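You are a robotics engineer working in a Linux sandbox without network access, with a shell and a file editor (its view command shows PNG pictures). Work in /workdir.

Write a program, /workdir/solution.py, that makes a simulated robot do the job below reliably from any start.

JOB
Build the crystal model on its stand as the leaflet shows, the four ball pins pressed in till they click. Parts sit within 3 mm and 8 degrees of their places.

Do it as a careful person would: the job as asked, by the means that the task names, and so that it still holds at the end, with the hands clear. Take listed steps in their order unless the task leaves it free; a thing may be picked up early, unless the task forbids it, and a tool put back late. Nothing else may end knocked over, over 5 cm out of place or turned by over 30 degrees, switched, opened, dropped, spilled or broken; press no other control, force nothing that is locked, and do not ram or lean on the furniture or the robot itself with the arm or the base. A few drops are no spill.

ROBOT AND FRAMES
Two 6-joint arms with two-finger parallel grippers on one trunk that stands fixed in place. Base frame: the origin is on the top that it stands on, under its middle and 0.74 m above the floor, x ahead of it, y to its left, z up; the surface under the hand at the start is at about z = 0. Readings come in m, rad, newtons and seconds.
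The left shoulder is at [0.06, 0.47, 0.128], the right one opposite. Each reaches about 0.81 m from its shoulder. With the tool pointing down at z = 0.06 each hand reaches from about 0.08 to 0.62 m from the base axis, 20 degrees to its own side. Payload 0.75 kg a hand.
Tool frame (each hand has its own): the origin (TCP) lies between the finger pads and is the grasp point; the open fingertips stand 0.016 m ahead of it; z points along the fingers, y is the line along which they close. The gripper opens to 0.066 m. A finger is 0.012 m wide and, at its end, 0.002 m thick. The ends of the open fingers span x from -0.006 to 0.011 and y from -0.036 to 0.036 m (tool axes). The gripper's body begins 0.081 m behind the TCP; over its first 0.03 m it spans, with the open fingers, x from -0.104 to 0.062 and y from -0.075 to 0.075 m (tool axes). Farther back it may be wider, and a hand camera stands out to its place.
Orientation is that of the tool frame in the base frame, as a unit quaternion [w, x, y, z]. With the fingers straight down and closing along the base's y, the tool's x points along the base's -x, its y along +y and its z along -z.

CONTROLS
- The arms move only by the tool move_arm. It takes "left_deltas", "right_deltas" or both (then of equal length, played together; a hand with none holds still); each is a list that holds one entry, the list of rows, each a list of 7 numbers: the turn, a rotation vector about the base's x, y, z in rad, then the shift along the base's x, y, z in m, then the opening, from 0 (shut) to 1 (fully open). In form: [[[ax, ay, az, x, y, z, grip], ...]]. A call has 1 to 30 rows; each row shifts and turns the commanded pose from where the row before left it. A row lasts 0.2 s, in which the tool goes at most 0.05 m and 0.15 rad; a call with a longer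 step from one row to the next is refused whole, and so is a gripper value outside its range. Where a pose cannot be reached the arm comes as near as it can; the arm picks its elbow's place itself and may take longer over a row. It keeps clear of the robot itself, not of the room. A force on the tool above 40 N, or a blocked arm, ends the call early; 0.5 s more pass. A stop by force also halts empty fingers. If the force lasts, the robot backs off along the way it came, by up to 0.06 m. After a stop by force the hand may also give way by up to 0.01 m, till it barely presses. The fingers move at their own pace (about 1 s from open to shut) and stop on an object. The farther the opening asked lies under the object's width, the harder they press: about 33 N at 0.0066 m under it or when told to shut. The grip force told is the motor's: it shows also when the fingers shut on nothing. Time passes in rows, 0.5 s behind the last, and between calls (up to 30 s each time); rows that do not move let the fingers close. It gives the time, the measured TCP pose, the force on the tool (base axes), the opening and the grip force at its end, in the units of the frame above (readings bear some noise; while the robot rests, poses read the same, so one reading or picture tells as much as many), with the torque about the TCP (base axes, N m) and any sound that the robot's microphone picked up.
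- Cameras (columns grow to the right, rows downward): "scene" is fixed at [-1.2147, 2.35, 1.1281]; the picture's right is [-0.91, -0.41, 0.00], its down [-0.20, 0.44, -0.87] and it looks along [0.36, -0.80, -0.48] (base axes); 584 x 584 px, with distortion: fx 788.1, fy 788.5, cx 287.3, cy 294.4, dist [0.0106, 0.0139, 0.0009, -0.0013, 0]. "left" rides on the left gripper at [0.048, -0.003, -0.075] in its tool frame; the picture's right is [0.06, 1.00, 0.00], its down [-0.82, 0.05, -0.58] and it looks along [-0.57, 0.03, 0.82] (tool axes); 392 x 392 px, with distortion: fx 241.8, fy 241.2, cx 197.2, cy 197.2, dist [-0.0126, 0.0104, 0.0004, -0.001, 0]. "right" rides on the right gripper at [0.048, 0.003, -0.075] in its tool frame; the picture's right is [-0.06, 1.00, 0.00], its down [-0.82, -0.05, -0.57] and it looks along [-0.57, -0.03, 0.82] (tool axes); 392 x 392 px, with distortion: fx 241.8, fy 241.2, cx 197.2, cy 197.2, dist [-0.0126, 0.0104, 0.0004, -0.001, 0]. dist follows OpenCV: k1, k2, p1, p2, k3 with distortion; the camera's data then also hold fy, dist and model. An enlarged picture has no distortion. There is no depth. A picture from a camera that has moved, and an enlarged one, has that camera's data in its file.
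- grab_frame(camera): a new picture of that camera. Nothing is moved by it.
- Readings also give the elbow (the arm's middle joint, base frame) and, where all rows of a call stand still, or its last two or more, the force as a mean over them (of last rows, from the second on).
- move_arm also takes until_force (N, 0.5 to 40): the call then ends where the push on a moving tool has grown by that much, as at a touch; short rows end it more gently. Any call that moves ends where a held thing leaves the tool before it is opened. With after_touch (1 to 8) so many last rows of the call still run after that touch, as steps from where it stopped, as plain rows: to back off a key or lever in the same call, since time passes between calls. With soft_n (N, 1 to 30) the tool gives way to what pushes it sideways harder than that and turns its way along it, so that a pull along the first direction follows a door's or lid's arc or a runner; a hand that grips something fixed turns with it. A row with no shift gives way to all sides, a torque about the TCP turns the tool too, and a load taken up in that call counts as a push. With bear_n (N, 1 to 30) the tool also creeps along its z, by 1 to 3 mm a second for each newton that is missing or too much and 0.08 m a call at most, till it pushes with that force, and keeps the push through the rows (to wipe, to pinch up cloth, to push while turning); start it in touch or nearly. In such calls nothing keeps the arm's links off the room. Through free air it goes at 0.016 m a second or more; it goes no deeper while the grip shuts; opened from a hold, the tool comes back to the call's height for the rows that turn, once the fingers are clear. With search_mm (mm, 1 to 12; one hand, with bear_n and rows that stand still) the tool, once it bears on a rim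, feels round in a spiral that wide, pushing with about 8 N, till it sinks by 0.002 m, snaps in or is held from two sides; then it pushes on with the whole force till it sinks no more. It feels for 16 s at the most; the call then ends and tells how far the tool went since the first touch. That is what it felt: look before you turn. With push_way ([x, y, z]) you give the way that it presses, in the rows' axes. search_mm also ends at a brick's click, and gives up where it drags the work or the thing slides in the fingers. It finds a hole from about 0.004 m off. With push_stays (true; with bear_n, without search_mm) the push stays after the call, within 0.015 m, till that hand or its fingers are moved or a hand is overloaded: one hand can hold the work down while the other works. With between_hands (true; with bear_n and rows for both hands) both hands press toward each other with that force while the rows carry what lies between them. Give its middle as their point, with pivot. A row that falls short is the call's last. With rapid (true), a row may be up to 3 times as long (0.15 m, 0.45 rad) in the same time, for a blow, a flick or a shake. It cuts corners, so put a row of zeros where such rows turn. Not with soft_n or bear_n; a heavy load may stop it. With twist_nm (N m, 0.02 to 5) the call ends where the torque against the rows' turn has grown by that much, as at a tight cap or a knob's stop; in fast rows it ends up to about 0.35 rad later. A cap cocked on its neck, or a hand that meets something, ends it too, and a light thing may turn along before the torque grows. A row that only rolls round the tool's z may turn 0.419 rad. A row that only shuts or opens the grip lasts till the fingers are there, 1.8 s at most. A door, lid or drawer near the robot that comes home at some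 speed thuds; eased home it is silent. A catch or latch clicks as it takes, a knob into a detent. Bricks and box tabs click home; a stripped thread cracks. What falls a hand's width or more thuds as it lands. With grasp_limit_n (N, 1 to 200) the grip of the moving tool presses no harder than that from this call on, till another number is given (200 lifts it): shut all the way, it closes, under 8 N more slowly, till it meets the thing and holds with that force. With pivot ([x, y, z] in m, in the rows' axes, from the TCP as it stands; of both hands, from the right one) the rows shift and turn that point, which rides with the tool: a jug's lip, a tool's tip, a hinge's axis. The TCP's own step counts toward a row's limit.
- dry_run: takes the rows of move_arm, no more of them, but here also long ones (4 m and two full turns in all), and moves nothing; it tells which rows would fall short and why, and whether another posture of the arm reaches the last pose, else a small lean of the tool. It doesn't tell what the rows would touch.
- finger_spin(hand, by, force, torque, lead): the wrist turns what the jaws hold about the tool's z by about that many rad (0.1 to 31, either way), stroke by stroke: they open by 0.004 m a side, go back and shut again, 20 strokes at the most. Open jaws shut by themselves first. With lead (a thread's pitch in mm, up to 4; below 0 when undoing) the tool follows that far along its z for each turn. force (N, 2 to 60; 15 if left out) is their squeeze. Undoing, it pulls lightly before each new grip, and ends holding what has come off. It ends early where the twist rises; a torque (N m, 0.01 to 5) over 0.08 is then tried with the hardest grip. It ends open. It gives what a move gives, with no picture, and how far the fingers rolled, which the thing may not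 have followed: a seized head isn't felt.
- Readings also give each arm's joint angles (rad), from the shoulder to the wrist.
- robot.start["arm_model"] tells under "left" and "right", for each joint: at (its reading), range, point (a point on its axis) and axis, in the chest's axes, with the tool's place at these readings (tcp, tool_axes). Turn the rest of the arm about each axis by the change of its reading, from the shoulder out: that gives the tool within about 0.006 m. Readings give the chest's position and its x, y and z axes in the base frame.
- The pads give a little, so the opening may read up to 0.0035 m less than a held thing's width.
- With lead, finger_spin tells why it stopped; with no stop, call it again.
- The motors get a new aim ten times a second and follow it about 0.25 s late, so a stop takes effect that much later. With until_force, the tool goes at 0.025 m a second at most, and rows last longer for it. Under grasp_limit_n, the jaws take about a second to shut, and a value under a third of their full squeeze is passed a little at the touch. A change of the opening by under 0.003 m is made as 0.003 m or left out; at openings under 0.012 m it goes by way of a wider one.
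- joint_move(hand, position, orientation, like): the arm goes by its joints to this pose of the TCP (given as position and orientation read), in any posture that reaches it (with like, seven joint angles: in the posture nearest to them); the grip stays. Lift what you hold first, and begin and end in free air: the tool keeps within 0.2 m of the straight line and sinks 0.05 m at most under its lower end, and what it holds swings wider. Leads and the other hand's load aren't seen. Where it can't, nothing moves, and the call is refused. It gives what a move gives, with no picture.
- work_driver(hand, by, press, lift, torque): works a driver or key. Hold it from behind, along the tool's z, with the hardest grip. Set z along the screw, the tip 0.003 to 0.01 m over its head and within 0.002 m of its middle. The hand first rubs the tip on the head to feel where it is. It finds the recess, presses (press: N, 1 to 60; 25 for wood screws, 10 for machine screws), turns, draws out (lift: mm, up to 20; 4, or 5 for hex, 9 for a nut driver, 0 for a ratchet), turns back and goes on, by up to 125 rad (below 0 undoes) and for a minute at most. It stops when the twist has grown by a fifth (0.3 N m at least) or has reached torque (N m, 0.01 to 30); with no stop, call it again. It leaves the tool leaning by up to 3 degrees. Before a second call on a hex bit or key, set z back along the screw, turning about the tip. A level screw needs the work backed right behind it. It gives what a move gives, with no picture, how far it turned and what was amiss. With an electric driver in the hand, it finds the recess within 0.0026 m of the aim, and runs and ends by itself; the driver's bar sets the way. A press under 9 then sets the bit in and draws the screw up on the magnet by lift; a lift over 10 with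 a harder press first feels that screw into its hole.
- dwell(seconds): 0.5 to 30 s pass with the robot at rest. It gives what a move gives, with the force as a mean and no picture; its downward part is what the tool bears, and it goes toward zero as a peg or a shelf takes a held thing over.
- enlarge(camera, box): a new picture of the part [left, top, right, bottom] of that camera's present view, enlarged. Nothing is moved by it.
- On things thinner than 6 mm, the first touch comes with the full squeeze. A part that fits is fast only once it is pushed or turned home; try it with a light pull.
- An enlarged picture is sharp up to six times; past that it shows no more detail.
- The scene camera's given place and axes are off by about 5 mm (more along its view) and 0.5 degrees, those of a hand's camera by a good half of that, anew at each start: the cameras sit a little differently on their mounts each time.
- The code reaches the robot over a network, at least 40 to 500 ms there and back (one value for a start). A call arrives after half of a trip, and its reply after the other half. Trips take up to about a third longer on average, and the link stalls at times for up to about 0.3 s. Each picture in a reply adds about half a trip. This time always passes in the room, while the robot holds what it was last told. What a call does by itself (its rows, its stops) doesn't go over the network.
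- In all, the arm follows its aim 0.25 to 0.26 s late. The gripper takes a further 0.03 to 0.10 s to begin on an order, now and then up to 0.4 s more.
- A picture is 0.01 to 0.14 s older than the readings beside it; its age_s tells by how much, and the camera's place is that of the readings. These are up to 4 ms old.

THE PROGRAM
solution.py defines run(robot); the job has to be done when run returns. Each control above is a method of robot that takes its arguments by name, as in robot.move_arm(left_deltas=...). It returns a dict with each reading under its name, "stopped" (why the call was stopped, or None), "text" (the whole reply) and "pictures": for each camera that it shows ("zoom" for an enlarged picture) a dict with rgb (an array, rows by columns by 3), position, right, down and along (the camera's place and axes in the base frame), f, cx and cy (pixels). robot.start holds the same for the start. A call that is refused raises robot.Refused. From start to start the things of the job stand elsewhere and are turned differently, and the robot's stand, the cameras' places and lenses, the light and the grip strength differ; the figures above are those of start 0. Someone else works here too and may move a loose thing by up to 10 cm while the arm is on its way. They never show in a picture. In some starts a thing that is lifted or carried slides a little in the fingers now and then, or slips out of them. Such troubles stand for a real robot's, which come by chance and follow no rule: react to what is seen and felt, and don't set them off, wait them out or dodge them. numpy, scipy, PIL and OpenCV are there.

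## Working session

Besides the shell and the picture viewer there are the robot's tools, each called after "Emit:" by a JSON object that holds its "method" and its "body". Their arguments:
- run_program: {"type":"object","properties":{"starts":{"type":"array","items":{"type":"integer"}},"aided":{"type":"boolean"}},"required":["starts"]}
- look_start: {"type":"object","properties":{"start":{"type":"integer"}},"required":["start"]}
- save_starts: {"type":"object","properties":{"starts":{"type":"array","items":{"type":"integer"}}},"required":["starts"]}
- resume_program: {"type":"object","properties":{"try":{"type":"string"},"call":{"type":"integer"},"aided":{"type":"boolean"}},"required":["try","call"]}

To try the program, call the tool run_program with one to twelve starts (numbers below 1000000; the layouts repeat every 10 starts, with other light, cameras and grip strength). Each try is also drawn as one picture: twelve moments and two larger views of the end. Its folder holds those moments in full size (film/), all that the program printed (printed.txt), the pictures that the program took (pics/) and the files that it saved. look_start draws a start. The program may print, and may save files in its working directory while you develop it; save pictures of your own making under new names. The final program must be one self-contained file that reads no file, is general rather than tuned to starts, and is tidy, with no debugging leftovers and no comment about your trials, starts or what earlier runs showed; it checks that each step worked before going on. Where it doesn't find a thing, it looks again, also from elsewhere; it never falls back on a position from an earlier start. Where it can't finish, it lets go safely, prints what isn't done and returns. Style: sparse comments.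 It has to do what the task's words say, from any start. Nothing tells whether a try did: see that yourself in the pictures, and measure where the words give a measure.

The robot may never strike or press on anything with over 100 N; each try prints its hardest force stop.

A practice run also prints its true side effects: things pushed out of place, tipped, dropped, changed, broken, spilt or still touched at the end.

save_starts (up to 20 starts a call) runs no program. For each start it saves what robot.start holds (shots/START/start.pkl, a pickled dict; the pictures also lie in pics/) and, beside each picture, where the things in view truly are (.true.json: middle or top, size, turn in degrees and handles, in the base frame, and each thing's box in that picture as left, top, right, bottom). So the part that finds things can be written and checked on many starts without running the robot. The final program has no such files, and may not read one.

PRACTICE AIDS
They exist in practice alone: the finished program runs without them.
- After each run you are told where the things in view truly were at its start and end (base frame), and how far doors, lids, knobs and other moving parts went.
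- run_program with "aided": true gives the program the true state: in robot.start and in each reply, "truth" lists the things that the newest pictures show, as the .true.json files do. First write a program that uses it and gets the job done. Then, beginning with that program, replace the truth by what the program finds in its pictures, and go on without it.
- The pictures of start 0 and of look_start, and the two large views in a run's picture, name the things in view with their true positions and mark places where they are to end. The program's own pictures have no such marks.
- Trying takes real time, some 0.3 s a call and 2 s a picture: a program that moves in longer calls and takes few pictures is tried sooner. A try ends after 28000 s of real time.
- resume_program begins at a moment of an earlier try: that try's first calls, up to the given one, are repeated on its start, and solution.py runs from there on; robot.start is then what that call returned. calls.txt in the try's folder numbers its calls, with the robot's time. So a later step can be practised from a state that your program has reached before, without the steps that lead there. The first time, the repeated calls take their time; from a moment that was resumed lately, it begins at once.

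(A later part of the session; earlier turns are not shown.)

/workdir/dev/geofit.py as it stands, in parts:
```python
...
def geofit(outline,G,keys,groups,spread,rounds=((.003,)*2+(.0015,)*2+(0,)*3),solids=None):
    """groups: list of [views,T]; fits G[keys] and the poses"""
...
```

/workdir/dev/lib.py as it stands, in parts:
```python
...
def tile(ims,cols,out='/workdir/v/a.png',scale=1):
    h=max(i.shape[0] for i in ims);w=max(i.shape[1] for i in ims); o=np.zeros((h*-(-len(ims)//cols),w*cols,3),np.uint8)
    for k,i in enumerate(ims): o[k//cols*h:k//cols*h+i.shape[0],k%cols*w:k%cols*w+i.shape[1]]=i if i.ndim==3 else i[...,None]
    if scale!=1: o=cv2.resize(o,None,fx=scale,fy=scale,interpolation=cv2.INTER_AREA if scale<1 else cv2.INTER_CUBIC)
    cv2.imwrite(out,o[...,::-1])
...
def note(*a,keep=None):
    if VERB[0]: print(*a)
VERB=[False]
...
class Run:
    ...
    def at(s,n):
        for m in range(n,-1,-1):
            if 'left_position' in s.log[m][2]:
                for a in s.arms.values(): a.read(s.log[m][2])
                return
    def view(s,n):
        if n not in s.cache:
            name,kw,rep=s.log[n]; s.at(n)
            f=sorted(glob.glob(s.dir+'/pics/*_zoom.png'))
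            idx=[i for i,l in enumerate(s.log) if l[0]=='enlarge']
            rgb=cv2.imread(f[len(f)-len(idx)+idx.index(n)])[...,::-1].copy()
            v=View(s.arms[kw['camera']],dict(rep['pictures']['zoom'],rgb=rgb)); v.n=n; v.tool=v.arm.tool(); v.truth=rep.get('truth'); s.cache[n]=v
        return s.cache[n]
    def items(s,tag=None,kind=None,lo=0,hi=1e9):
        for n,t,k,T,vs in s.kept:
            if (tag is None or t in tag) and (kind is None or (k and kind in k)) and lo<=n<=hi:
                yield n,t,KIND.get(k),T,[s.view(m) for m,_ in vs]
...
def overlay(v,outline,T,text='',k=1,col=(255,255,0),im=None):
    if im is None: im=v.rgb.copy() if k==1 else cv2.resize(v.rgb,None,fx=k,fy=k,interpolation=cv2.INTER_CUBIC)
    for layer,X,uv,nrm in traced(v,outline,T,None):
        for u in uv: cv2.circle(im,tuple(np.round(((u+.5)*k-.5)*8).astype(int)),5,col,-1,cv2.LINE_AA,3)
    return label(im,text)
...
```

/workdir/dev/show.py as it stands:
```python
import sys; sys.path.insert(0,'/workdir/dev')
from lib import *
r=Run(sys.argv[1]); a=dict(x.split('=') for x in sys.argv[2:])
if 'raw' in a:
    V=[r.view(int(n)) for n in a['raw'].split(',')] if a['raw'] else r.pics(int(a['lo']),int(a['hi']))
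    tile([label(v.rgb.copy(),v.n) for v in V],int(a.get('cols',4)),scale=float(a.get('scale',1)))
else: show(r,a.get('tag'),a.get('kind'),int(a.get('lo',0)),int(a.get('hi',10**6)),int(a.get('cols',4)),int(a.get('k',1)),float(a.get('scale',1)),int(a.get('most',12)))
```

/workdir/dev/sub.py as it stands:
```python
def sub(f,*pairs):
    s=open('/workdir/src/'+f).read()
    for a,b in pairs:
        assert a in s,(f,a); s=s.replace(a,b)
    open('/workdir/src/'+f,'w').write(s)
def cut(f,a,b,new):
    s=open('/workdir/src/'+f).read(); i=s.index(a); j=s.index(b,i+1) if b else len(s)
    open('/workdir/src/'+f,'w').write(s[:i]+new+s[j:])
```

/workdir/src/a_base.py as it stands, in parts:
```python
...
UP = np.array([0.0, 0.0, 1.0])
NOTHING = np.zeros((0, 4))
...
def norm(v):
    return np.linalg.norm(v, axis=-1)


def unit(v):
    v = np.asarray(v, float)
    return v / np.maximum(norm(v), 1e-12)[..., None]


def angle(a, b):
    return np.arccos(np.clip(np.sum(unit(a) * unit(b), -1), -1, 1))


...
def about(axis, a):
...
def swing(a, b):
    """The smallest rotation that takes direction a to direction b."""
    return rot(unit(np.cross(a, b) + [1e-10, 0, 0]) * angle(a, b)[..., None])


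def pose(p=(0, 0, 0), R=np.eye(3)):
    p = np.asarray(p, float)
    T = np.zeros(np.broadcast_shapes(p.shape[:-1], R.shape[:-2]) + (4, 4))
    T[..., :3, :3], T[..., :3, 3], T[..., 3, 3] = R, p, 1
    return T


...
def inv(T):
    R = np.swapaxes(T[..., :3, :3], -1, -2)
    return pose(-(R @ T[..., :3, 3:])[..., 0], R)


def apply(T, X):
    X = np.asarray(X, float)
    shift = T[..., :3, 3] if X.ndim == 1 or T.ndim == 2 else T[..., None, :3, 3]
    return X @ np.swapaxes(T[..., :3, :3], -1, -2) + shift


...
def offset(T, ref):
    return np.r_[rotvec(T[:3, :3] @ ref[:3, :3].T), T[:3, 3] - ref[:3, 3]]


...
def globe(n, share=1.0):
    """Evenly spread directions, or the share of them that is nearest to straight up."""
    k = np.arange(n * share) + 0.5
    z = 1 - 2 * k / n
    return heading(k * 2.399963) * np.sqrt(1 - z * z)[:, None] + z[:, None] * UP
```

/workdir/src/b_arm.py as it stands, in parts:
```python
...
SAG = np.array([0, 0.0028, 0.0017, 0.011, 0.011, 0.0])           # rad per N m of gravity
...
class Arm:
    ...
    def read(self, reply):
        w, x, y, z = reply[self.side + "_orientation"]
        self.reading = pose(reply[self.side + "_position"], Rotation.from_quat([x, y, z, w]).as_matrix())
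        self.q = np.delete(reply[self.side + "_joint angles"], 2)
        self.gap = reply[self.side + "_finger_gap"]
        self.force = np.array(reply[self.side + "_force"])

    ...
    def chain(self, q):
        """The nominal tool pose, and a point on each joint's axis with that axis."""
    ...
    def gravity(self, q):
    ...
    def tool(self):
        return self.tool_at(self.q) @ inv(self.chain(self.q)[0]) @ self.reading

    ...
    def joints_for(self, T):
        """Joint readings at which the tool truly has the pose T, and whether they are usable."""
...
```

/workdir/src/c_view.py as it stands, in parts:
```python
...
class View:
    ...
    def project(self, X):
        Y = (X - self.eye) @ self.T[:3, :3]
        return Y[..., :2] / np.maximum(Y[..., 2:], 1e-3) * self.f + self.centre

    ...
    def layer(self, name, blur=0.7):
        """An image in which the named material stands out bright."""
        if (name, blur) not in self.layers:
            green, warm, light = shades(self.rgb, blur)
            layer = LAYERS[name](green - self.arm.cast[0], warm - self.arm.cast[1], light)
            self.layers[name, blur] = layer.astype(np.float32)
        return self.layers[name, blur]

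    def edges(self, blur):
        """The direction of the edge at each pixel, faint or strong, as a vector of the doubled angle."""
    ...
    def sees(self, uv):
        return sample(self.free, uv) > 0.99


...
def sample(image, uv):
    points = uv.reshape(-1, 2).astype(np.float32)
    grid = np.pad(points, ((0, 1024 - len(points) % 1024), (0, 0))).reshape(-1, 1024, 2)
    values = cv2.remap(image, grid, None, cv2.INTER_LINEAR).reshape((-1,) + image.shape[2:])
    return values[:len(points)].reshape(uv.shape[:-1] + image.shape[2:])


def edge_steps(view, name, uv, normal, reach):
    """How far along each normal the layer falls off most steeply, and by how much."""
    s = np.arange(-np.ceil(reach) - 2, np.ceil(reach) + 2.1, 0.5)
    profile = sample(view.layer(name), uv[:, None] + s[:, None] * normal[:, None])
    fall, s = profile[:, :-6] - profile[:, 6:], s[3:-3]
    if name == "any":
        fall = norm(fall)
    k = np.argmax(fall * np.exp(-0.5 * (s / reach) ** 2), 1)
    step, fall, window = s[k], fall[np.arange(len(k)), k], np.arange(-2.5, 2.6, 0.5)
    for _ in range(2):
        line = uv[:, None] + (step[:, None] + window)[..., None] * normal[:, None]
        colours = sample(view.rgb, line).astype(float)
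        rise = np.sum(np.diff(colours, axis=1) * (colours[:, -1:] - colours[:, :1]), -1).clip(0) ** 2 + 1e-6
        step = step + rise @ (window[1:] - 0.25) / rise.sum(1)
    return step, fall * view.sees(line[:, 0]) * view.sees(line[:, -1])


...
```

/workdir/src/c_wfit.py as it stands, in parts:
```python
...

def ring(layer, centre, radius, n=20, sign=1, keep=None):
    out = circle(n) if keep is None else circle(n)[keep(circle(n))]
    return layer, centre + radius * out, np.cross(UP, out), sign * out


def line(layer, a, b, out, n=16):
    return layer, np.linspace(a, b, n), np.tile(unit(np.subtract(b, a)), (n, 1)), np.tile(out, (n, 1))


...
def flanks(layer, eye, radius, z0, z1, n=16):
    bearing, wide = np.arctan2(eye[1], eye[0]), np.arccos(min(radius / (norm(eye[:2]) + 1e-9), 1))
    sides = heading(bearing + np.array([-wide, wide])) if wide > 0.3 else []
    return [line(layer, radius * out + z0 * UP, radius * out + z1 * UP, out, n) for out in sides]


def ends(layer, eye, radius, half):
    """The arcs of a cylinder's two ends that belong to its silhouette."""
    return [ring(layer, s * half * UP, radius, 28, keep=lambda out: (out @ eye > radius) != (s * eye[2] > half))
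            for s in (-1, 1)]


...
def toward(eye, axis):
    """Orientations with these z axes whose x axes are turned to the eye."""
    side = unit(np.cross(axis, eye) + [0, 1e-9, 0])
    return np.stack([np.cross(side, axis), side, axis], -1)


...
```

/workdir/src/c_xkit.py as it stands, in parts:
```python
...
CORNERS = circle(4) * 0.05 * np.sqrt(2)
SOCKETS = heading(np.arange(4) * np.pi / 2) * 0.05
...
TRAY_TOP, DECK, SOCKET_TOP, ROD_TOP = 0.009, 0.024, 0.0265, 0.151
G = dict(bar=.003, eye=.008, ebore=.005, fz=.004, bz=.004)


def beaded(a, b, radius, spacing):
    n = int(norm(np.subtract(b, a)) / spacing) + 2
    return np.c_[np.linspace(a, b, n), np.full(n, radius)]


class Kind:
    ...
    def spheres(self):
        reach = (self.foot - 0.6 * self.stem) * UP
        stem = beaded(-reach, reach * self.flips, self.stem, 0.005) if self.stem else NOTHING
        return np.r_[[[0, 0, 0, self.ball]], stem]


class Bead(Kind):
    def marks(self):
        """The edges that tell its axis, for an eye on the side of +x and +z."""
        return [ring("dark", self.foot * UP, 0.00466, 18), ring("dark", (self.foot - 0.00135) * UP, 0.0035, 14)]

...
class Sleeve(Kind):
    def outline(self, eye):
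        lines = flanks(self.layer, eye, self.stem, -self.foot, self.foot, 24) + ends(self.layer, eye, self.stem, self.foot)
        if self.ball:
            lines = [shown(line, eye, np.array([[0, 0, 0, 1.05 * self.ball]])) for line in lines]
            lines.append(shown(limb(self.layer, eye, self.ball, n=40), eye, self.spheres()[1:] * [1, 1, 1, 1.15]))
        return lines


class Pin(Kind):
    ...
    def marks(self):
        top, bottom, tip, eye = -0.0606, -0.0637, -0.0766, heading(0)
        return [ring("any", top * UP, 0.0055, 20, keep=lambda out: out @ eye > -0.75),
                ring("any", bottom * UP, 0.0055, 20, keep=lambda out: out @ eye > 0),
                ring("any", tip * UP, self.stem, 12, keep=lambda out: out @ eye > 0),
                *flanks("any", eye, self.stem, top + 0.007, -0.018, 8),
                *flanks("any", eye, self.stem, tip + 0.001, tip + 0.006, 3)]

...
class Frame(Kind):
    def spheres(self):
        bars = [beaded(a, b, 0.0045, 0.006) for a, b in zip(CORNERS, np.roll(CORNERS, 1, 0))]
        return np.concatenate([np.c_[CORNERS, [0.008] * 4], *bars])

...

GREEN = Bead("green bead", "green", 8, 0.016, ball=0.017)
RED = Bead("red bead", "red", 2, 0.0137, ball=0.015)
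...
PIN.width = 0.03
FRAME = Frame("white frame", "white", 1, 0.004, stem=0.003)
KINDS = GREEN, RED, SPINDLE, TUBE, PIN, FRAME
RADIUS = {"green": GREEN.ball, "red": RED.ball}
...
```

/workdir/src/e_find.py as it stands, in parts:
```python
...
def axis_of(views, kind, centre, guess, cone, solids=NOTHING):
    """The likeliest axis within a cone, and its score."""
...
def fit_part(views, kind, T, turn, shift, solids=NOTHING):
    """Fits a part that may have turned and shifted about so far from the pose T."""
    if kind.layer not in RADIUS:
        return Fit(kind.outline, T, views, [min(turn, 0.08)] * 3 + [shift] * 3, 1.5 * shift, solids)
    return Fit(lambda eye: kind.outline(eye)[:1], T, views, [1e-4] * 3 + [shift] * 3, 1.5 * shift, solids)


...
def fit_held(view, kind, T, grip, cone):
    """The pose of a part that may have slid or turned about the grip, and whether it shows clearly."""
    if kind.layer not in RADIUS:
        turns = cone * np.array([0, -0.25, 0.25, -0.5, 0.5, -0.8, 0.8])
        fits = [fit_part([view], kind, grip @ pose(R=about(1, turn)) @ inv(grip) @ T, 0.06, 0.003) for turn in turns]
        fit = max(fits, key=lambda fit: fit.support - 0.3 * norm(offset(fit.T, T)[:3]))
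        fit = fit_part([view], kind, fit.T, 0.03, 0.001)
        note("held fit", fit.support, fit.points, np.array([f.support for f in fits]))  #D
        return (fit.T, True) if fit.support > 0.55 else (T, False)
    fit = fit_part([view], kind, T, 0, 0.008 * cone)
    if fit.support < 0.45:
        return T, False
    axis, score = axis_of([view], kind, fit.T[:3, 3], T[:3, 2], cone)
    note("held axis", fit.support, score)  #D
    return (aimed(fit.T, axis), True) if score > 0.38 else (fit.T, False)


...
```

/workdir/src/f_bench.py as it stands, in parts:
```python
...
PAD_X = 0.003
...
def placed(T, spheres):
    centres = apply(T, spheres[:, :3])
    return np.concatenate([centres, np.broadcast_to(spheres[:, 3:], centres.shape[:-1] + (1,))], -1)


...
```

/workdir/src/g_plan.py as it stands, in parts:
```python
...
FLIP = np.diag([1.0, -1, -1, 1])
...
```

View /workdir/v/a.png

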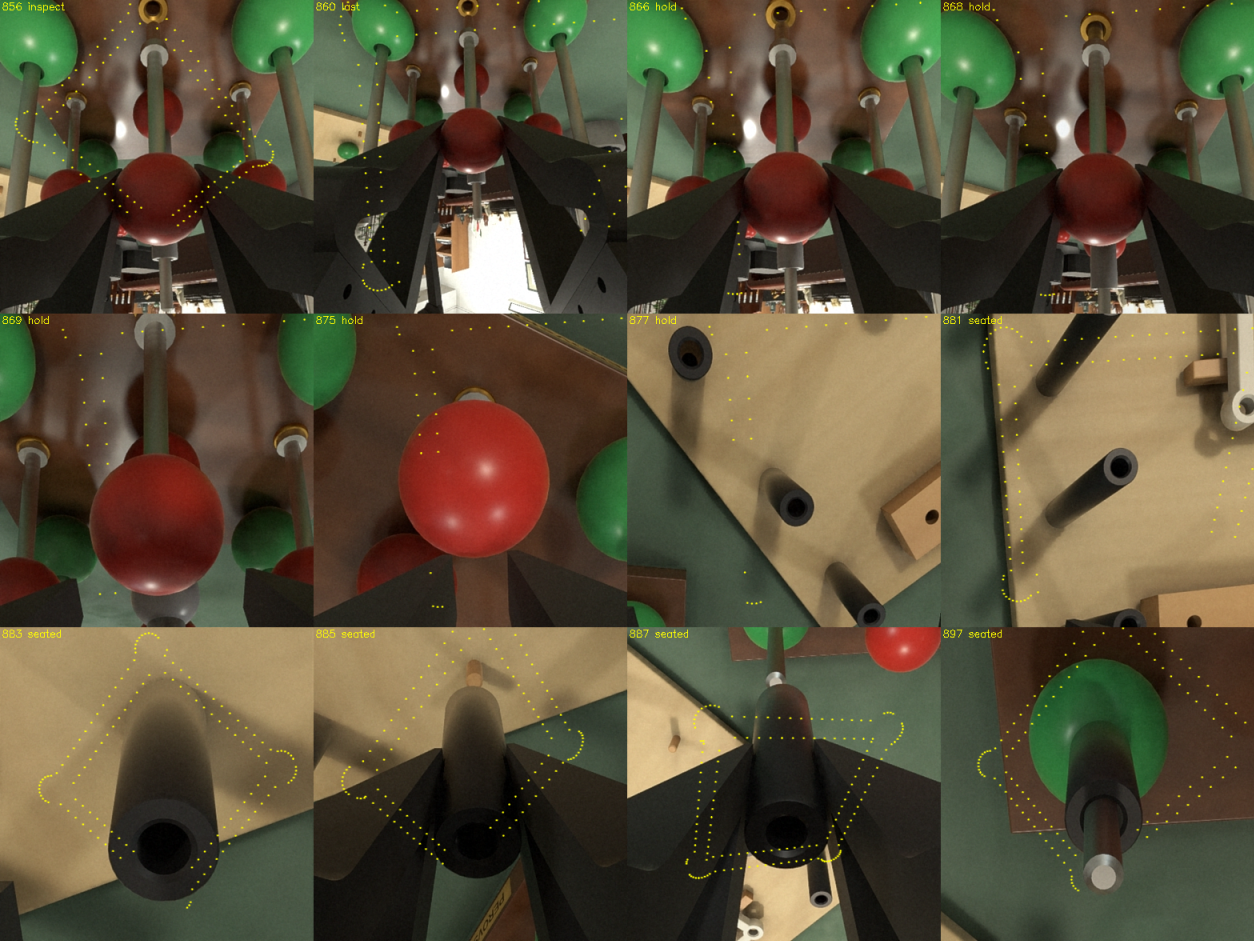

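```bash
cd /workdir && ls runs/013_start53/pics/*_zoom.png | wc -l; ls runs/013_start53/pics | sort -n | tail -3; grep -c enlarge runs/013_start53/calls.txt; du -sh runs; df -h /workdir | tail -1; sed -i "s|f=sorted(glob.glob(s.dir+'/pics/\*_zoom.png'))|f=sorted(glob.glob(s.dir+'/pics/*_zoom.png'),key=lambda p:int(p.split('/')[-1].split('_')[0]))|" dev/lib.py; python3 dev/show.py 013_start53 kind=frame most=12 scale=0.8
```

```text
418
1197_zoom.png
1199_zoom.json
1199_zoom.png
418
916M	runs
/dev/vda        252G  2.4G   79G   3% /
```

View /workdir/v/a.png

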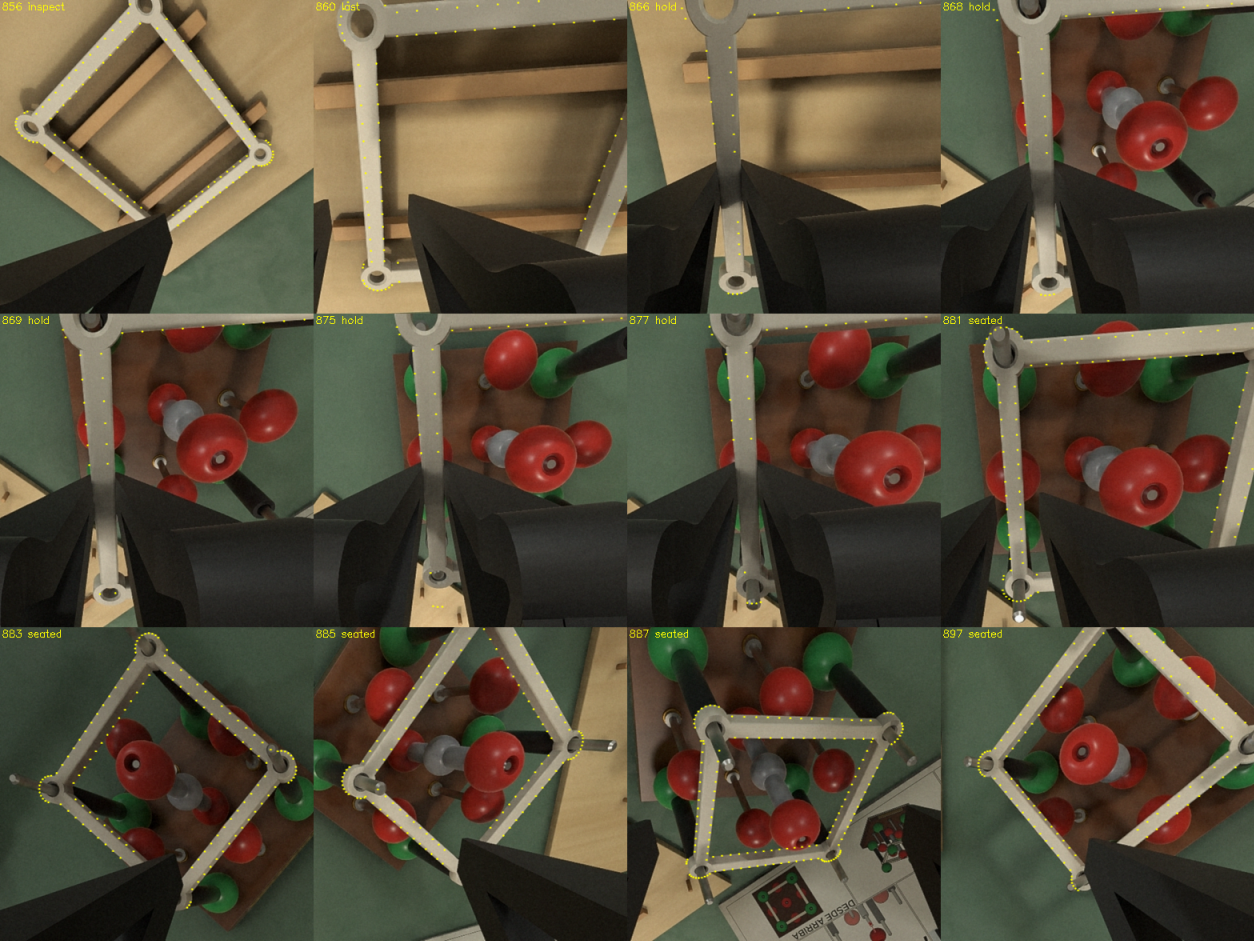

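```bash
cd /workdir/dev && cat > t.py <<'E'
from geofit import *
r=Run('013_start53')
G.update(bar=.004,eye=.008,ebore=.0052,fz=.004,bz=.004,mouth=.0047,bore=.0035,sink=.00135,R=.007,half=.03,low=.004)
def outline(eye):
    lines, up = [], np.sign(eye[2]) * UP
    for middle in SOCKETS:
        along = 0.75 * np.cross(UP, middle)
        for out in unit([middle, -middle]):
            edge = middle + G['bar'] * out
            edge = edge + G['bz'] * up * (1 if out @ (eye - edge) < 0 else -1)
            lines.append(line("any", edge - along, edge + along, out, 14))
    for c in CORNERS:
        lines.append(ring("any", c + G['fz'] * up, G['eye'], 24, keep=lambda out: (out @ unit(c) > 0) & (out @ (eye - c) < 0)))
        lines.append(ring("any", c - G['fz'] * up, G['eye'], 24, keep=lambda out: (out @ unit(c) > 0.3) & (out @ (eye - c) > 0)))
    return lines
groups=[[vs,T] for n,t,k,T,vs in r.items(['inspect','last','seated'],'frame')][:14]
geofit(outline,G,['bar','bz','eye','fz'],groups,[.02]*3+[.002]*3)
ims=[]
for vs,T in groups[:2]+groups[3:4]:
    v=vs[-1]; im=overlay(v,outline,T,'',3)
    for c in CORNERS:
        u=(v.project(apply(T,c))*3).astype(int)
        if (u>100).all() and (u<1076).all() and v.sees(u/3.): ims.append(im[u[1]-100:u[1]+100,u[0]-100:u[0]+100])
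v=r.view(860); ims.append(cv2.resize(v.rgb[:100,10:110],None,fx=2,fy=2)); v=r.view(866); ims.append(cv2.resize(v.rgb[325:385,105:165],(200,200),interpolation=cv2.INTER_CUBIC))
def tube(eye):
    s=np.sign(eye[2])
    return flanks('dark',eye,G['R'],-.03,.03,24)+ends('dark',eye,G['R'],.03)+[ring('any',s*.03*UP,G['mouth']),ring('dark',s*(.03-G['sink'])*UP,G['bore'])]
groups=[[vs,T] for n,t,k,T,vs in r.items(['last'],'tube')][:6]
geofit(tube,G,['mouth','bore','sink'],groups,[.02]*3+[.001]*3,(.0007,)*3+(0,)*3)
for vs,T in groups[:3]: ims.append(cv2.resize(overlay(vs[0],tube,T,im=np.clip(vs[0].rgb*2.,0,255).astype(np.uint8)),(200,200),interpolation=cv2.INTER_AREA))
tile(ims,6)
E
python3 t.py
```

```text
{'bar': 3.96, 'bz': 3.54, 'eye': 7.96, 'fz': 3.82} {'any': 0.408}
{'bar': 3.97, 'bz': 3.49, 'eye': 7.98, 'fz': 3.76} {'any': 0.107}
{'bar': 3.98, 'bz': 3.45, 'eye': 7.99, 'fz': 3.72} {'any': 0.092}
{'bar': 3.98, 'bz': 3.44, 'eye': 8.0, 'fz': 3.72} {'any': 0.086}
{'bar': 3.99, 'bz': 3.43, 'eye': 8.0, 'fz': 3.72} {'any': 0.086}
{'bar': 3.99, 'bz': 3.42, 'eye': 8.0, 'fz': 3.71} {'any': 0.083}
{'bar': 3.99, 'bz': 3.42, 'eye': 8.0, 'fz': 3.71} {'any': 0.083}
{'mouth': 4.38, 'bore': 3.47, 'sink': 0.62} {'dark': 0.035, 'any': 0.414}
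{'mouth': 4.3, 'bore': 3.47, 'sink': 0.62} {'dark': 0.029, 'any': 0.147}
{'mouth': 4.29, 'bore': 3.47, 'sink': 0.65} {'dark': 0.031, 'any': 0.159}
{'mouth': 4.29, 'bore': 3.47, 'sink': 0.63} {'dark': 0.033, 'any': 0.037}
{'mouth': 4.29, 'bore': 3.47, 'sink': 0.63} {'dark': 0.03, 'any': 0.037}
{'mouth': 4.29, 'bore': 3.47, 'sink': 0.63} {'dark': 0.029, 'any': 0.036}
```

View /workdir/v/a.png

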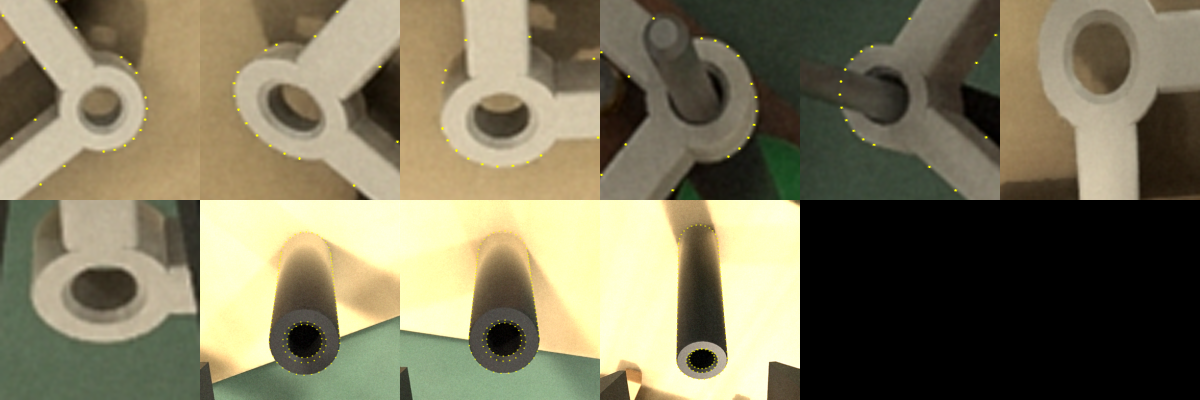

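```bash
cd /workdir/dev && cat sub.py && cat > e.py <<'E'
from sub import *
sub('c_xkit.py',("G = dict(bar=.003, eye=.008, ebore=.005, fz=.004, bz=.004)\n",""),
 ('FRAME = Frame("white frame", "white", 1, 0.004, stem=0.003)','FRAME = Frame("white frame", "white", 1, 0.004, stem=0.004)'),
 ("beaded(a, b, 0.0045, 0.006)","beaded(a, b, 0.005, 0.006)"))
cut('c_xkit.py',"        lines, up = [], np.sign(eye[2]) * UP\n","GREEN = Bead",'''        lines, up = [], np.sign(eye[2]) * UP
        for middle in SOCKETS:
            along = 0.75 * np.cross(UP, middle)
            for out in unit([middle, -middle]):
                edge = middle + self.stem * out
                edge = edge - 0.0034 * up * np.sign(out @ (eye - edge))
                lines.append(line("white", edge - along, edge + along, out, 14))
        for c in CORNERS:
            lines += [ring("white", c + 0.0037 * up, 0.008, 28, lambda out: (out @ c > 0) & (out @ (eye - c) < 0)),
                      ring("white", c - 0.0037 * up, 0.008, 28, lambda out: (out @ c > 0.02) & (out @ (eye - c) > 0)),
                      ring("dark", c + self.foot * up, 0.005, 10)]
        return lines


''')
sub('c_wfit.py',("def ring(layer, centre, radius, n=20, sign=1, keep=None):","def ring(layer, centre, radius, n=20, keep=None):"),
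 ("np.cross(UP, out), sign * out","np.cross(UP, out), out"))
sub('c_view.py',('''    s = np.arange(-np.ceil(reach) - 2, np.ceil(reach) + 2.1, 0.5)
''','''    s = np.arange(-np.ceil(reach) - 5.5, np.ceil(reach) + 5.6, 0.5)
'''),('''    fall, s = profile[:, :-6] - profile[:, 6:], s[3:-3]
    if name == "any":
        fall = norm(fall)
''','''    fall = profile[:, :-6] - profile[:, 6:]
    fall = norm(fall) if name == "any" else fall
    shading = np.minimum(fall[:, :-14], fall[:, 14:]).clip(0)
    fall, s = fall[:, 7:-7] - shading, s[10:-10]
'''))
E
python3 e.py; grep -n "sign=" ../src/*.py; cat > t.py <<'E'
from lib import *
for s in (50,51,53,58):
    r=Run(f'013_start{s}'); out={}
    for n,t,k,T,vs in r.items(['inspect','last','seated']):
        if k.layer in RADIUS or (s==50 and n>700 and n<790): continue
        X=placed(T,k.spheres())[:,:3]; vals=[];L=[]
        for v in vs:
            uv=v.project(X); m=v.sees(uv); vals+=list(sample(v.layer('grey'),uv)[m]); L+=list(sample(v.layer('light'),uv)[m])
        f=fit_part(vs,k,T,.03,.002)
        out.setdefault((k.name,t),[]).append('%d:%.2f/%.2f/%.1f'%(n,f.support,-np.median(vals),np.median(L)))
    for k,v in out.items(): print(s,k,' '.join(v[:14]))
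E
python3 t.py
```

```text
def sub(f,*pairs):
    s=open('/workdir/src/'+f).read()
    for a,b in pairs:
        assert a in s,(f,a); s=s.replace(a,b)
    open('/workdir/src/'+f,'w').write(s)
def cut(f,a,b,new):
    s=open('/workdir/src/'+f).read(); i=s.index(a); j=s.index(b,i+1) if b else len(s)
    open('/workdir/src/'+f,'w').write(s[:i]+new+s[j:])
50 ('grey spindle', 'inspect') 114:0.80/0.03/4.5
50 ('grey spindle', 'last') 119:0.88/0.03/4.5
50 ('grey spindle', 'seated') 136:0.90/0.03/4.6
50 ('black tube', 'inspect') 503:0.70/0.10/3.7 550:0.86/0.09/3.5 590:0.72/0.10/3.3 621:0.54/0.11/3.7 658:0.39/0.21/4.1 662:0.38/0.21/4.1 666:0.32/0.21/4.2 670:0.39/0.21/4.2 674:0.38/0.21/4.2 678:0.37/0.21/4.2 682:0.36/0.21/4.2 684:0.29/0.21/4.3 694:0.37/0.19/4.2 698:0.41/0.20/4.2
50 ('black tube', 'last') 513:0.74/0.13/3.6 565:0.87/0.08/3.5 596:0.78/0.09/3.5 636:0.74/0.15/3.5
50 ('black tube', 'seated') 546:0.95/0.13/3.5 616:0.95/0.13/3.6 654:0.93/0.08/3.6
51 ('grey spindle', 'inspect') 174:0.84/0.02/4.6
51 ('grey spindle', 'last') 178:0.92/0.02/4.4
51 ('grey spindle', 'seated') 208:0.69/0.02/4.6
53 ('grey spindle', 'inspect') 158:0.65/0.03/4.7
53 ('grey spindle', 'last') 162:0.75/0.02/4.7
53 ('grey spindle', 'seated') 182:0.88/0.02/4.6
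53 ('black tube', 'inspect') 566:0.93/0.11/3.6 601:0.88/0.12/3.7 629:0.89/0.13/3.5 657:0.88/0.11/3.8 684:0.84/0.11/3.2 733:0.91/0.08/3.2
53 ('black tube', 'last') 573:0.72/0.11/3.8 608:0.72/0.13/3.8 635:0.86/0.12/3.3 663:0.91/0.07/3.4 712:0.83/0.03/3.6 760:0.79/0.04/3.5
53 ('black tube', 'seated') 597:0.92/0.07/3.5 625:0.88/0.12/3.6 653:0.92/0.10/3.4 822:0.95/0.07/4.6
53 ('white frame', 'inspect') 856:0.70/0.06/5.3 1102:0.02/0.19/4.3 1104:0.02/0.19/4.3 1129:0.04/0.18/4.5 1131:0.02/0.18/4.5
53 ('white frame', 'last') 860:0.78/0.07/5.0
53 ('white frame', 'seated') 881:0.86/0.06/5.0 883:0.86/0.06/4.9 885:0.85/0.06/5.0 887:0.85/0.06/4.9 897:0.90/0.06/5.2 899:0.89/0.06/5.1 901:0.87/0.06/5.1 975:0.88/0.06/5.1 977:0.88/0.06/5.1 979:0.86/0.06/5.1 989:0.87/0.06/5.0 991:0.87/0.06/5.1 993:0.86/0.06/5.0 1003:0.85/0.06/5.1
58 ('grey spindle', 'inspect') 118:0.88/0.04/3.3
58 ('grey spindle', 'last') 122:0.77/0.06/4.3
58 ('grey spindle', 'seated') 139:0.84/0.03/4.2
```

```bash
cd /workdir/dev && cat > e.py <<'E'
from sub import *
sub('c_xkit.py',('''        if self.ball:
            lines = [shown''','''        end = np.sign(eye[2]) * UP
        if unit(eye - self.foot * end) @ end > 0.4:
            lines.append(ring("dark", (self.foot - 0.0006) * end, 0.0035, 16))
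        if self.ball:
            lines = [shown'''))
cut('e_find.py','''        turns = cone * np.array([0, -0.25''','''    fit = fit_part([view], kind, T, 0, 0.008''','''        turns = cone * np.array([0, -0.25, 0.25, -0.5, 0.5, -0.8, 0.8])
        moved = [fit_part([view], kind, grip @ pose(R=about(1, turn)) @ inv(grip) @ T, 0.06, 0.003).T for turn in turns]
        fits = [fit_part([view], kind, guess, 0.015, 0.001) for guess in [T, *moved]]
        fit = max(fits, key=lambda fit: fit.support - min(1.5 * norm(offset(fit.T, T)[:3]), 0.12))
        note("held fit", fit.support, fit.points, np.array([f.support for f in fits]))  #D
        return (fit.T, True) if fit.support > 0.55 else (T, False)
''')
E
python3 e.py; cat > t.py <<'E'
from lib import *
import lib
variant=sys.argv[1]
if variant=='any':
    o=Sleeve.outline
    Sleeve.outline=lambda s,eye:[(('any' if i<len(L)-1 or len(l[1])!=16 else l[0]),)+l[1:] for L in [o(s,eye)] for i,l in enumerate(L)]
for s in (50,51,53,58):
    r=Run(f'013_start{s}'); hold=None; line_=''
    for n,t,k,T,vs in r.items(['last','hold']):
        if k.layer in RADIUS: continue
        v=vs[0]
        if t=='last':
            if line_: print(line_)
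            line_=f'{s} {n} {k.name[-6:]}:'; part=T; hold=None; continue
        if hold is None:
            m=n-2; r.at(m); hold=inv(v.arm.tool())@part
            if hold[2,2]>0: hold=hold@FLIP
            h0=hold
        VERB[0]=False; res=[]
        lib.note=lambda *a,**k:res.append(a)
        found,clear=fit_held(v,k,v.tool@hold,v.tool@pose([PAD_X,0,.006]),.45)
        hold=inv(v.tool)@found; foot=(CORNERS[0] if k is FRAME else -k.foot*UP); d=(apply(hold,foot)-apply(h0,foot))*1000
        line_+=' [%.1f %.1f %.1f|%.2f]'%(*d,res[-1][1])
    print(line_)
E
python3 t.py dark | cut -c1-250; echo; python3 t.py any | cut -c1-250
```

```text
50 119 pindle: [-0.3 0.1 0.9|0.93] [0.1 0.0 0.7|0.98] [-0.1 0.2 0.5|1.00] [0.1 -0.1 0.6|0.93]
50 513 k tube: [-0.7 -0.1 -0.3|0.90] [-1.1 0.0 -0.2|0.70] [-5.6 -0.4 2.0|0.73] [-6.5 -0.5 1.8|0.75] [-6.3 -0.7 1.9|0.70] [-6.3 -0.6 1.8|0.70] [-6.6 -0.5 1.8|0.72] [-1.0 -0.1 -0.5|0.92] [-1.2 -0.4 -0.6|0.81]
50 565 k tube: [-0.1 -0.3 -0.0|0.98] [0.1 -0.1 0.1|0.67] [0.2 0.5 0.0|0.66] [1.4 0.6 -0.9|0.62] [-15.2 0.0 1.8|0.94]
50 596 k tube: [-0.9 -0.3 -0.3|0.98] [-1.3 -0.5 -0.2|0.93] [-1.5 0.1 -0.2|0.88] [-1.5 -0.3 -0.1|0.90]
50 636 k tube: [-0.8 -0.2 0.3|0.88] [-1.1 -0.2 0.5|0.88] [-1.0 -0.4 0.7|0.93] [-0.9 -0.8 0.7|0.91]
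51 178 pindle: [0.6 -0.8 -0.2|0.89] [0.9 -1.0 -1.1|0.88] [0.8 -0.9 -1.4|0.91] [0.8 -0.8 -1.0|0.92] [0.5 -0.9 -1.3|0.89] [0.5 -1.1 -1.0|0.79] [0.5 -0.8 -1.1|0.86] [0.5 -0.8 -1.0|0.73]
53 162 pindle: [-0.2 0.2 0.1|0.67] [0.7 0.6 -0.8|0.78] [-0.0 0.8 -0.6|0.86] [0.1 0.9 -0.3|0.81]
53 573 k tube: [-0.6 -0.0 -0.4|0.90] [-0.8 0.3 0.5|0.86] [-0.8 0.4 0.3|0.83] [-0.6 1.0 0.4|0.82] [-0.4 0.6 0.3|0.80]
53 608 k tube: [-0.4 0.1 -0.0|0.92] [0.1 0.1 -0.2|0.94] [0.3 0.0 -0.9|0.92] [-0.1 0.2 -0.3|0.88]
53 635 k tube: [-0.5 -0.1 0.1|0.92] [-1.0 -0.3 0.9|0.89] [-0.8 -0.2 0.9|0.90] [-0.7 -0.5 0.8|0.90]
53 663 k tube: [-0.2 -0.2 0.8|0.56] [-0.2 -0.2 0.8|0.52] [-0.2 -0.1 0.5|0.60] [-0.2 -0.1 0.5|0.52] [-0.2 -0.1 0.5|0.60] [-0.1 -0.1 0.6|0.56]
53 712 k tube: [3.2 0.5 1.0|0.76] [3.2 0.5 1.0|0.48] [-3.2 -0.4 -7.2|0.80] [-3.0 -0.5 -7.4|0.80] [-2.8 -0.4 -7.9|0.83] [-2.8 -0.4 -7.9|0.44]
53 760 k tube: [-0.0 0.7 -0.3|0.67] [-0.0 0.7 -0.3|0.58] [-6.0 0.0 -4.1|0.80] [-6.4 0.0 -4.1|0.74] [-7.0 -1.0 -3.9|0.60] [-7.3 -2.2 -3.8|0.78] [-7.3 -2.2 -3.8|0.52] [-7.5 -1.2 -4.0|0.67] [-7.4 -1.7 -4.1|0.63] [-7.4 -1.7 -4.1|0.54] [-6.5 -3.5 -4.1|0.8
53 860  frame: [1.3 2.0 1.7|0.68] [0.1 1.7 4.4|0.79] [0.1 1.7 4.5|0.79] [-0.6 1.3 3.9|0.59] [-1.9 -0.1 6.1|0.57]
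58 122 pindle: [0.2 0.3 0.2|0.74] [0.0 -0.0 0.5|0.62] [-0.0 -0.1 0.7|0.58] [-0.0 -0.1 0.7|0.54]

50 119 pindle: [-0.2 0.1 0.7|0.93] [0.1 0.0 0.6|0.98] [-0.1 0.2 0.4|1.00] [0.1 -0.1 0.6|0.90]
50 513 k tube: [-0.7 -0.1 -0.4|0.92] [-0.9 -0.0 -0.6|0.94] [-0.8 -0.0 -0.4|0.86] [-1.0 -0.0 -0.5|0.90] [-1.0 -0.4 -0.5|0.88] [-0.8 -0.3 -0.9|0.83] [-1.3 -0.2 -0.5|0.96] [-1.0 -0.1 -0.5|0.96] [-1.2 -0.4 -0.6|0.87]
50 565 k tube: [-0.1 -0.3 -0.0|0.98] [0.1 -0.0 0.1|0.79] [1.4 0.6 -0.8|0.69] [1.4 0.6 -0.9|0.69] [-15.2 0.0 1.8|0.94]
50 596 k tube: [-0.9 -0.3 -0.4|0.98] [-1.3 -0.5 -0.3|0.93] [-1.5 0.1 -0.2|0.89] [-1.5 -0.3 -0.1|0.88]
50 636 k tube: [-0.8 -0.2 0.3|0.97] [-1.1 -0.2 0.5|0.90] [-1.0 -0.4 0.7|0.93] [-0.9 -0.8 0.7|0.91]
51 178 pindle: [0.6 -0.8 -0.2|0.91] [0.8 -1.0 -1.0|0.95] [0.8 -0.9 -1.4|0.89] [0.8 -0.8 -1.1|0.89] [0.6 -0.9 -1.4|0.85] [0.4 -1.1 -1.0|0.75] [0.5 -0.8 -1.1|0.83] [0.5 -0.8 -1.0|0.81]
53 162 pindle: [-0.2 0.2 0.1|0.67] [0.7 0.6 -0.7|0.78] [-0.0 0.8 -0.6|0.86] [0.1 0.9 -0.3|0.83]
53 573 k tube: [-0.6 -0.0 -0.6|0.90] [-0.6 0.3 -0.1|0.98] [-0.7 0.4 0.0|0.87] [-0.5 1.0 0.1|0.94] [-0.3 0.6 -0.1|0.86]
53 608 k tube: [-0.4 0.1 -0.1|0.90] [0.1 0.1 -0.2|0.94] [0.3 0.0 -0.9|0.96] [-0.2 0.2 -0.2|0.94]
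53 635 k tube: [-0.5 -0.1 0.1|0.97] [-0.9 -0.3 0.7|0.89] [-0.8 -0.2 0.8|0.90] [-0.7 -0.5 0.8|0.90]
53 663 k tube: [-0.2 -0.2 0.8|0.56] [-0.2 -0.2 0.8|0.52] [-0.3 -0.2 0.6|0.60] [-0.3 -0.2 0.6|0.52] [-0.3 -0.1 0.5|0.56] [-0.2 -0.1 0.6|0.60]
53 712 k tube: [0.0 -0.0 -0.2|0.64] [3.3 0.1 1.1|0.75] [3.2 0.3 1.7|0.64] [2.5 0.9 2.3|0.73] [2.3 1.1 2.2|0.67] [2.5 1.0 1.6|0.56]
53 760 k tube: [-0.0 0.7 -0.3|0.67] [-0.0 0.7 -0.3|0.58] [-0.0 0.7 -0.3|0.46] [-0.4 0.8 -0.1|0.67] [1.9 -0.0 2.6|0.58] [1.9 -1.2 1.3|0.79] [1.8 -1.2 0.8|0.64] [-7.2 -1.1 -4.5|0.62] [-7.2 -1.3 -4.4|0.70] [-7.2 -1.3 -4.4|0.50] [-7.0 -1.3 -4.5|0.68] [-7
53 860  frame: [1.3 2.0 1.7|0.68] [0.1 1.7 4.4|0.79] [0.1 1.7 4.5|0.79] [-0.6 1.3 3.9|0.59] [-1.9 -0.1 6.1|0.57]
58 122 pindle: [0.2 0.3 0.1|0.87] [0.1 -0.0 0.2|0.89] [0.1 -0.1 0.4|0.88] [-0.7 -0.3 0.4|0.92]
```

```bash
cd /workdir/dev && cat > t.py <<'E'
from lib import *
r=Run('013_start50'); a=r.arms['right']
for n in range(572,584):
    name,kw,rep=r.log[n]
    if name=='move_arm':
        a.read(rep); d=np.array(kw['right_deltas'][0]); print(n,len(d),d[:,3:6].sum(0)*1000,a.tool()[:3,3]*1000,a.q,a.force,round(a.gap*1000,1))
for s in (50,51,53,58):
    r=Run(f'013_start{s}')
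    for a in r.arms.values():
        T=pose(a.shoulder*[1,1,0]+about(2,a.sign)@[.13,0,.02],about(2,a.sign)@about(1,.6)@np.diag([-1.,1,-1])); q=a.joints_for(T)[0]; N=a.chain(q-SAG*a.gravity(q))[0]
        print(s,a.side,about(2,-a.sign)@(N[:3,3]-T[:3,3])*1000,end='; ')
r=Run('013_start58'); ims=[overlay(vs[-1],k.outline,T,f'{n} {t}') for n,t,k,T,vs in r.items(['hold','last'],None,190,209)]
r=Run('013_start51'); ims+=[overlay(vs[-1],k.outline if k else stand_outline,T,f'{n} {t}') for n,t,k,T,vs in r.items(['hold','stand'],None,187,192)]
tile(ims,4,scale=.8)
E
python3 t.py
```

```text
572 24 [ 97.17 185.22 115.67] [359.69  28.83 219.89] [ 1.    0.69  0.59  0.04  1.57 -0.18] [11.9 18.4  7.9] 12.9
575 12 [ -1.15   3.68 -25.  ] [357.87  28.16 209.59] [ 1.02  0.87  0.28 -0.01  1.79 -0.16] [-5.  -8.  -1.8] 12.9
576 7 [ 3.45  0.72 -6.9 ] [359.34  30.34 201.72] [ 1.02  0.9   0.25 -0.    1.8  -0.16] [-3.7 -5.5 -1.6] 12.9
577 7 [-2.77 -6.28 30.26] [357.1   25.01 224.03] [ 1.01  0.88  0.21 -0.    1.84 -0.17] [ 0.5  1.3 -0.8] 12.9
578 7 [  2.19   7.43 -33.8 ] [361.46  31.5  192.6 ] [ 1.01  0.89  0.3  -0.    1.77 -0.16] [1.1 3.2 2. ] 12.9
581 26 [-205.54 -142.09 -120.44] [ 152.74 -107.26   84.22] [ 1.24  0.22  1.79  0.09  1.26 -1.93] [1.8 1.9 3.9] 12.9
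583 10 [  1.8    3.66 -25.07] [ 152.36 -104.98   57.04] [ 1.33  0.23  1.88 -0.1   1.1  -1.77] [1.7 2.1 3.6] 12.9
50 left [ 6.26  3.66 -3.92]; 50 right [  0.68 -16.58   6.01]; 51 left [ 6.82 -5.48 -5.68]; 51 right [ -0.43 -12.32   7.24]; 53 left [ 2.94 -8.42  4.58]; 53 right [-5.8   8.59 -2.66]; 58 left [-2.05 -7.7   0.54]; 58 right [-1.67 10.62 -0.63]; 
```

View /workdir/v/a.png

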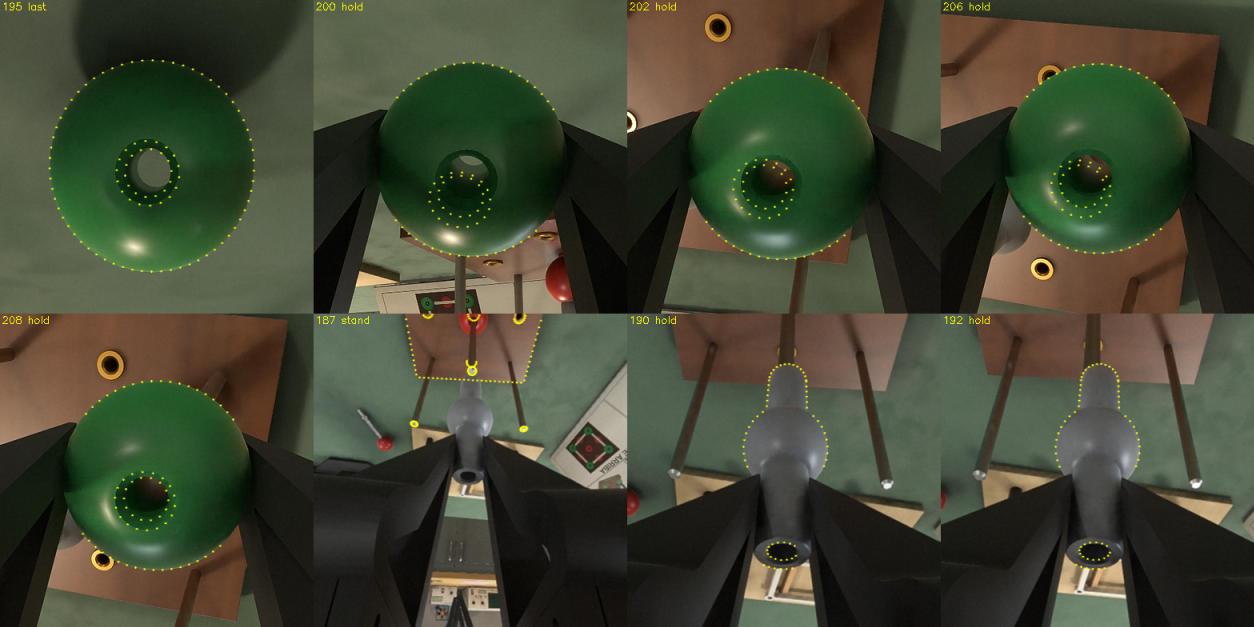

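```bash
cd /workdir/dev && cat > e.py <<'E'
from sub import *
sub('c_xkit.py',('''lines = flanks(self.layer, eye, self.stem, -self.foot, self.foot, 24) + ends(self.layer, eye, self.stem, self.foot)''','''lines = flanks("any", eye, self.stem, -self.foot, self.foot, 24) + ends("any", eye, self.stem, self.foot)'''))
E
python3 e.py; cat > t.py <<'E'
from lib import *
import lib
def make(wp,we,sharp):
  def mark_scores(views, kind, centre, axes, solids=NOTHING):
    points, tangents, outs = (np.concatenate([line[i] for line in kind.marks()]) for i in (1, 2, 3))
    total, count = np.zeros(len(axes)), np.zeros(len(axes))
    for view in views:
        eye = view.eye - centre
        upward = axes * np.sign(axes @ eye)[:, None]
        R = np.swapaxes(toward(eye, upward), 1, 2)
        X = centre + points @ R
        uv, along, outward = (view.project(X + 1e-4 * d) for d in (0, tangents @ R, outs @ R))
        normal = unit(along - uv)[..., ::-1] * [1, -1]
        normal *= np.sign(np.sum(normal * (outward - uv), -1))[..., None]
        blur = round(0.5 + 0.00015 * view.f / norm(eye), 1)
        a,inside, outside,b = sample(view.layer("dark", 1.0), np.array([uv + k * blur * normal for k in(-4.5,-1.5,1.5,4.5)]))
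        d=inside-outside-sharp*np.minimum(a-inside,outside-b).clip(0)
        m1 = d / (np.abs(d) + 0.1)
        (x, y), edges = np.moveaxis(normal, -1, 0), sample(view.edges(blur), uv)
        m2 = edges[..., 0] * (x * x - y * y) + edges[..., 1] * 2 * x * y
        weight = np.clip(2.5 * upward @ unit(eye) - 0.8, 0, 1)[:, None]
        weight = weight * view.sees(uv + 3 * normal) * view.sees(uv - 3 * normal)
        total += np.mean(weight * (wp*m1+we*m2), 1)
        count += weight.mean(1)
    return total / (count + 0.25)
  return mark_scores
V={'pol':make(1,0,0),'sharp':make(1,0,1),'edge':make(0,1,0),'mix':make(.4,.6,1)}
res={k:[] for k in V}; ins={k:[] for k in V}
for s in (50,51,53,58):
    r=Run(f'013_start{s}'); seqs=[]
    for n,t,k,T,vs in r.items(['last','hold','inspect'],'bead'):
        if t=='last': seqs.append([])
        elif t=='hold': seqs[-1].append((n,k,T,vs[0]))
        elif n<330 and fit_part(vs,k,T,0,.001).support>.45:
            for name,f in V.items():
                ax=globe(5000,.5); sc=f(vs,k,T[:3,3],ax); b=ax[sc.argmax()]; ins[name].append((sc.max(),sc[np.abs(ax@b)<.96].max()))
    for seq in filter(None,seqs):
        for name,f in V.items():
            lib.mark_scores=f; A=[];S=[];R2=[]
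            for n,k,T,v in seq:
                a,sc=axis_of([v],k,T[:3,3],T[:3,2],.6); A.append(v.tool[:3,:3].T@a); S.append(sc)
                ax=globe(5000,.3)@swing(UP,T[:3,2]).T; R2.append(f([v],k,T[:3,3],ax[angle(ax,a)>.15]).max())
            res[name].append((np.degrees(angle(np.array(A),np.median(A,0)).max()),min(S),max(R2),np.min(np.subtract(S,R2))))
for k,v in res.items():
    v=np.array(v); print(k); print(' scatter',np.round(v[:,0],1)); print(' min',v[:,1].min().round(2),np.median(v[:,1]).round(2),' runner',v[:,2].max().round(2),'margin',np.sort(v[:,3])[:5]); i=np.array(ins[k]); print(' inspect',np.sort(i[:,0])[:6],np.median(i[:,0]).round(2),'runner',np.sort(i[:,1])[-4:])
E
python3 t.py
```

```text
pol
 scatter [ 2.3  3.8  1.8  1.1  1.3  2.2  4.5  0.6  2.9  2.2 17.   2.4  1.4  0.7  2.9  9.4  3.6  3.9 10.4  2.9  3.8  5. ]
 min 0.26 0.48  runner 0.42 margin [-0.04 -0.    0.02  0.03  0.05]
 inspect [0.17 0.2  0.2  0.24 0.25 0.26] 0.6 runner [0.26 0.27 0.27 0.28]
sharp
 scatter [14.2  4.   2.5  1.2  1.7 12.3  3.3  0.6  2.1  1.   4.8  0.6  0.8  0.8  3.6  8.8 12.6  3.1  6.9  2.5 13.8  4.3]
 min 0.22 0.32  runner 0.31 margin [-0.03 -0.    0.02  0.03  0.03]
 inspect [0.12 0.14 0.15 0.2  0.2  0.22] 0.48 runner [0.21 0.21 0.21 0.22]
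edge
 scatter [1.4 1.5 2.9 0.9 2.6 0.5 0.9 0.9 2.7 0.5 4.3 1.3 1.1 0.5 0.4 9.9 3.3 3.3 8.3 3.1 3.1 4.7]
 min 0.41 0.51  runner 0.49 margin [0.12 0.13 0.14 0.15 0.17]
 inspect [0.21 0.24 0.24 0.25 0.25 0.26] 0.52 runner [0.3  0.3  0.32 0.32]
mix
 scatter [1.7 1.7 4.3 1.7 2.3 0.5 0.9 0.3 2.3 0.5 4.1 1.2 1.  0.5 0.4 9.6 3.3 3.3 6.3 2.8 3.1 4.7]
 min 0.35 0.45  runner 0.28 margin [0.13 0.14 0.16 0.16 0.18]
 inspect [0.15 0.15 0.16 0.19 0.19 0.2 ] 0.51 runner [0.2 0.2 0.2 0.2]
```

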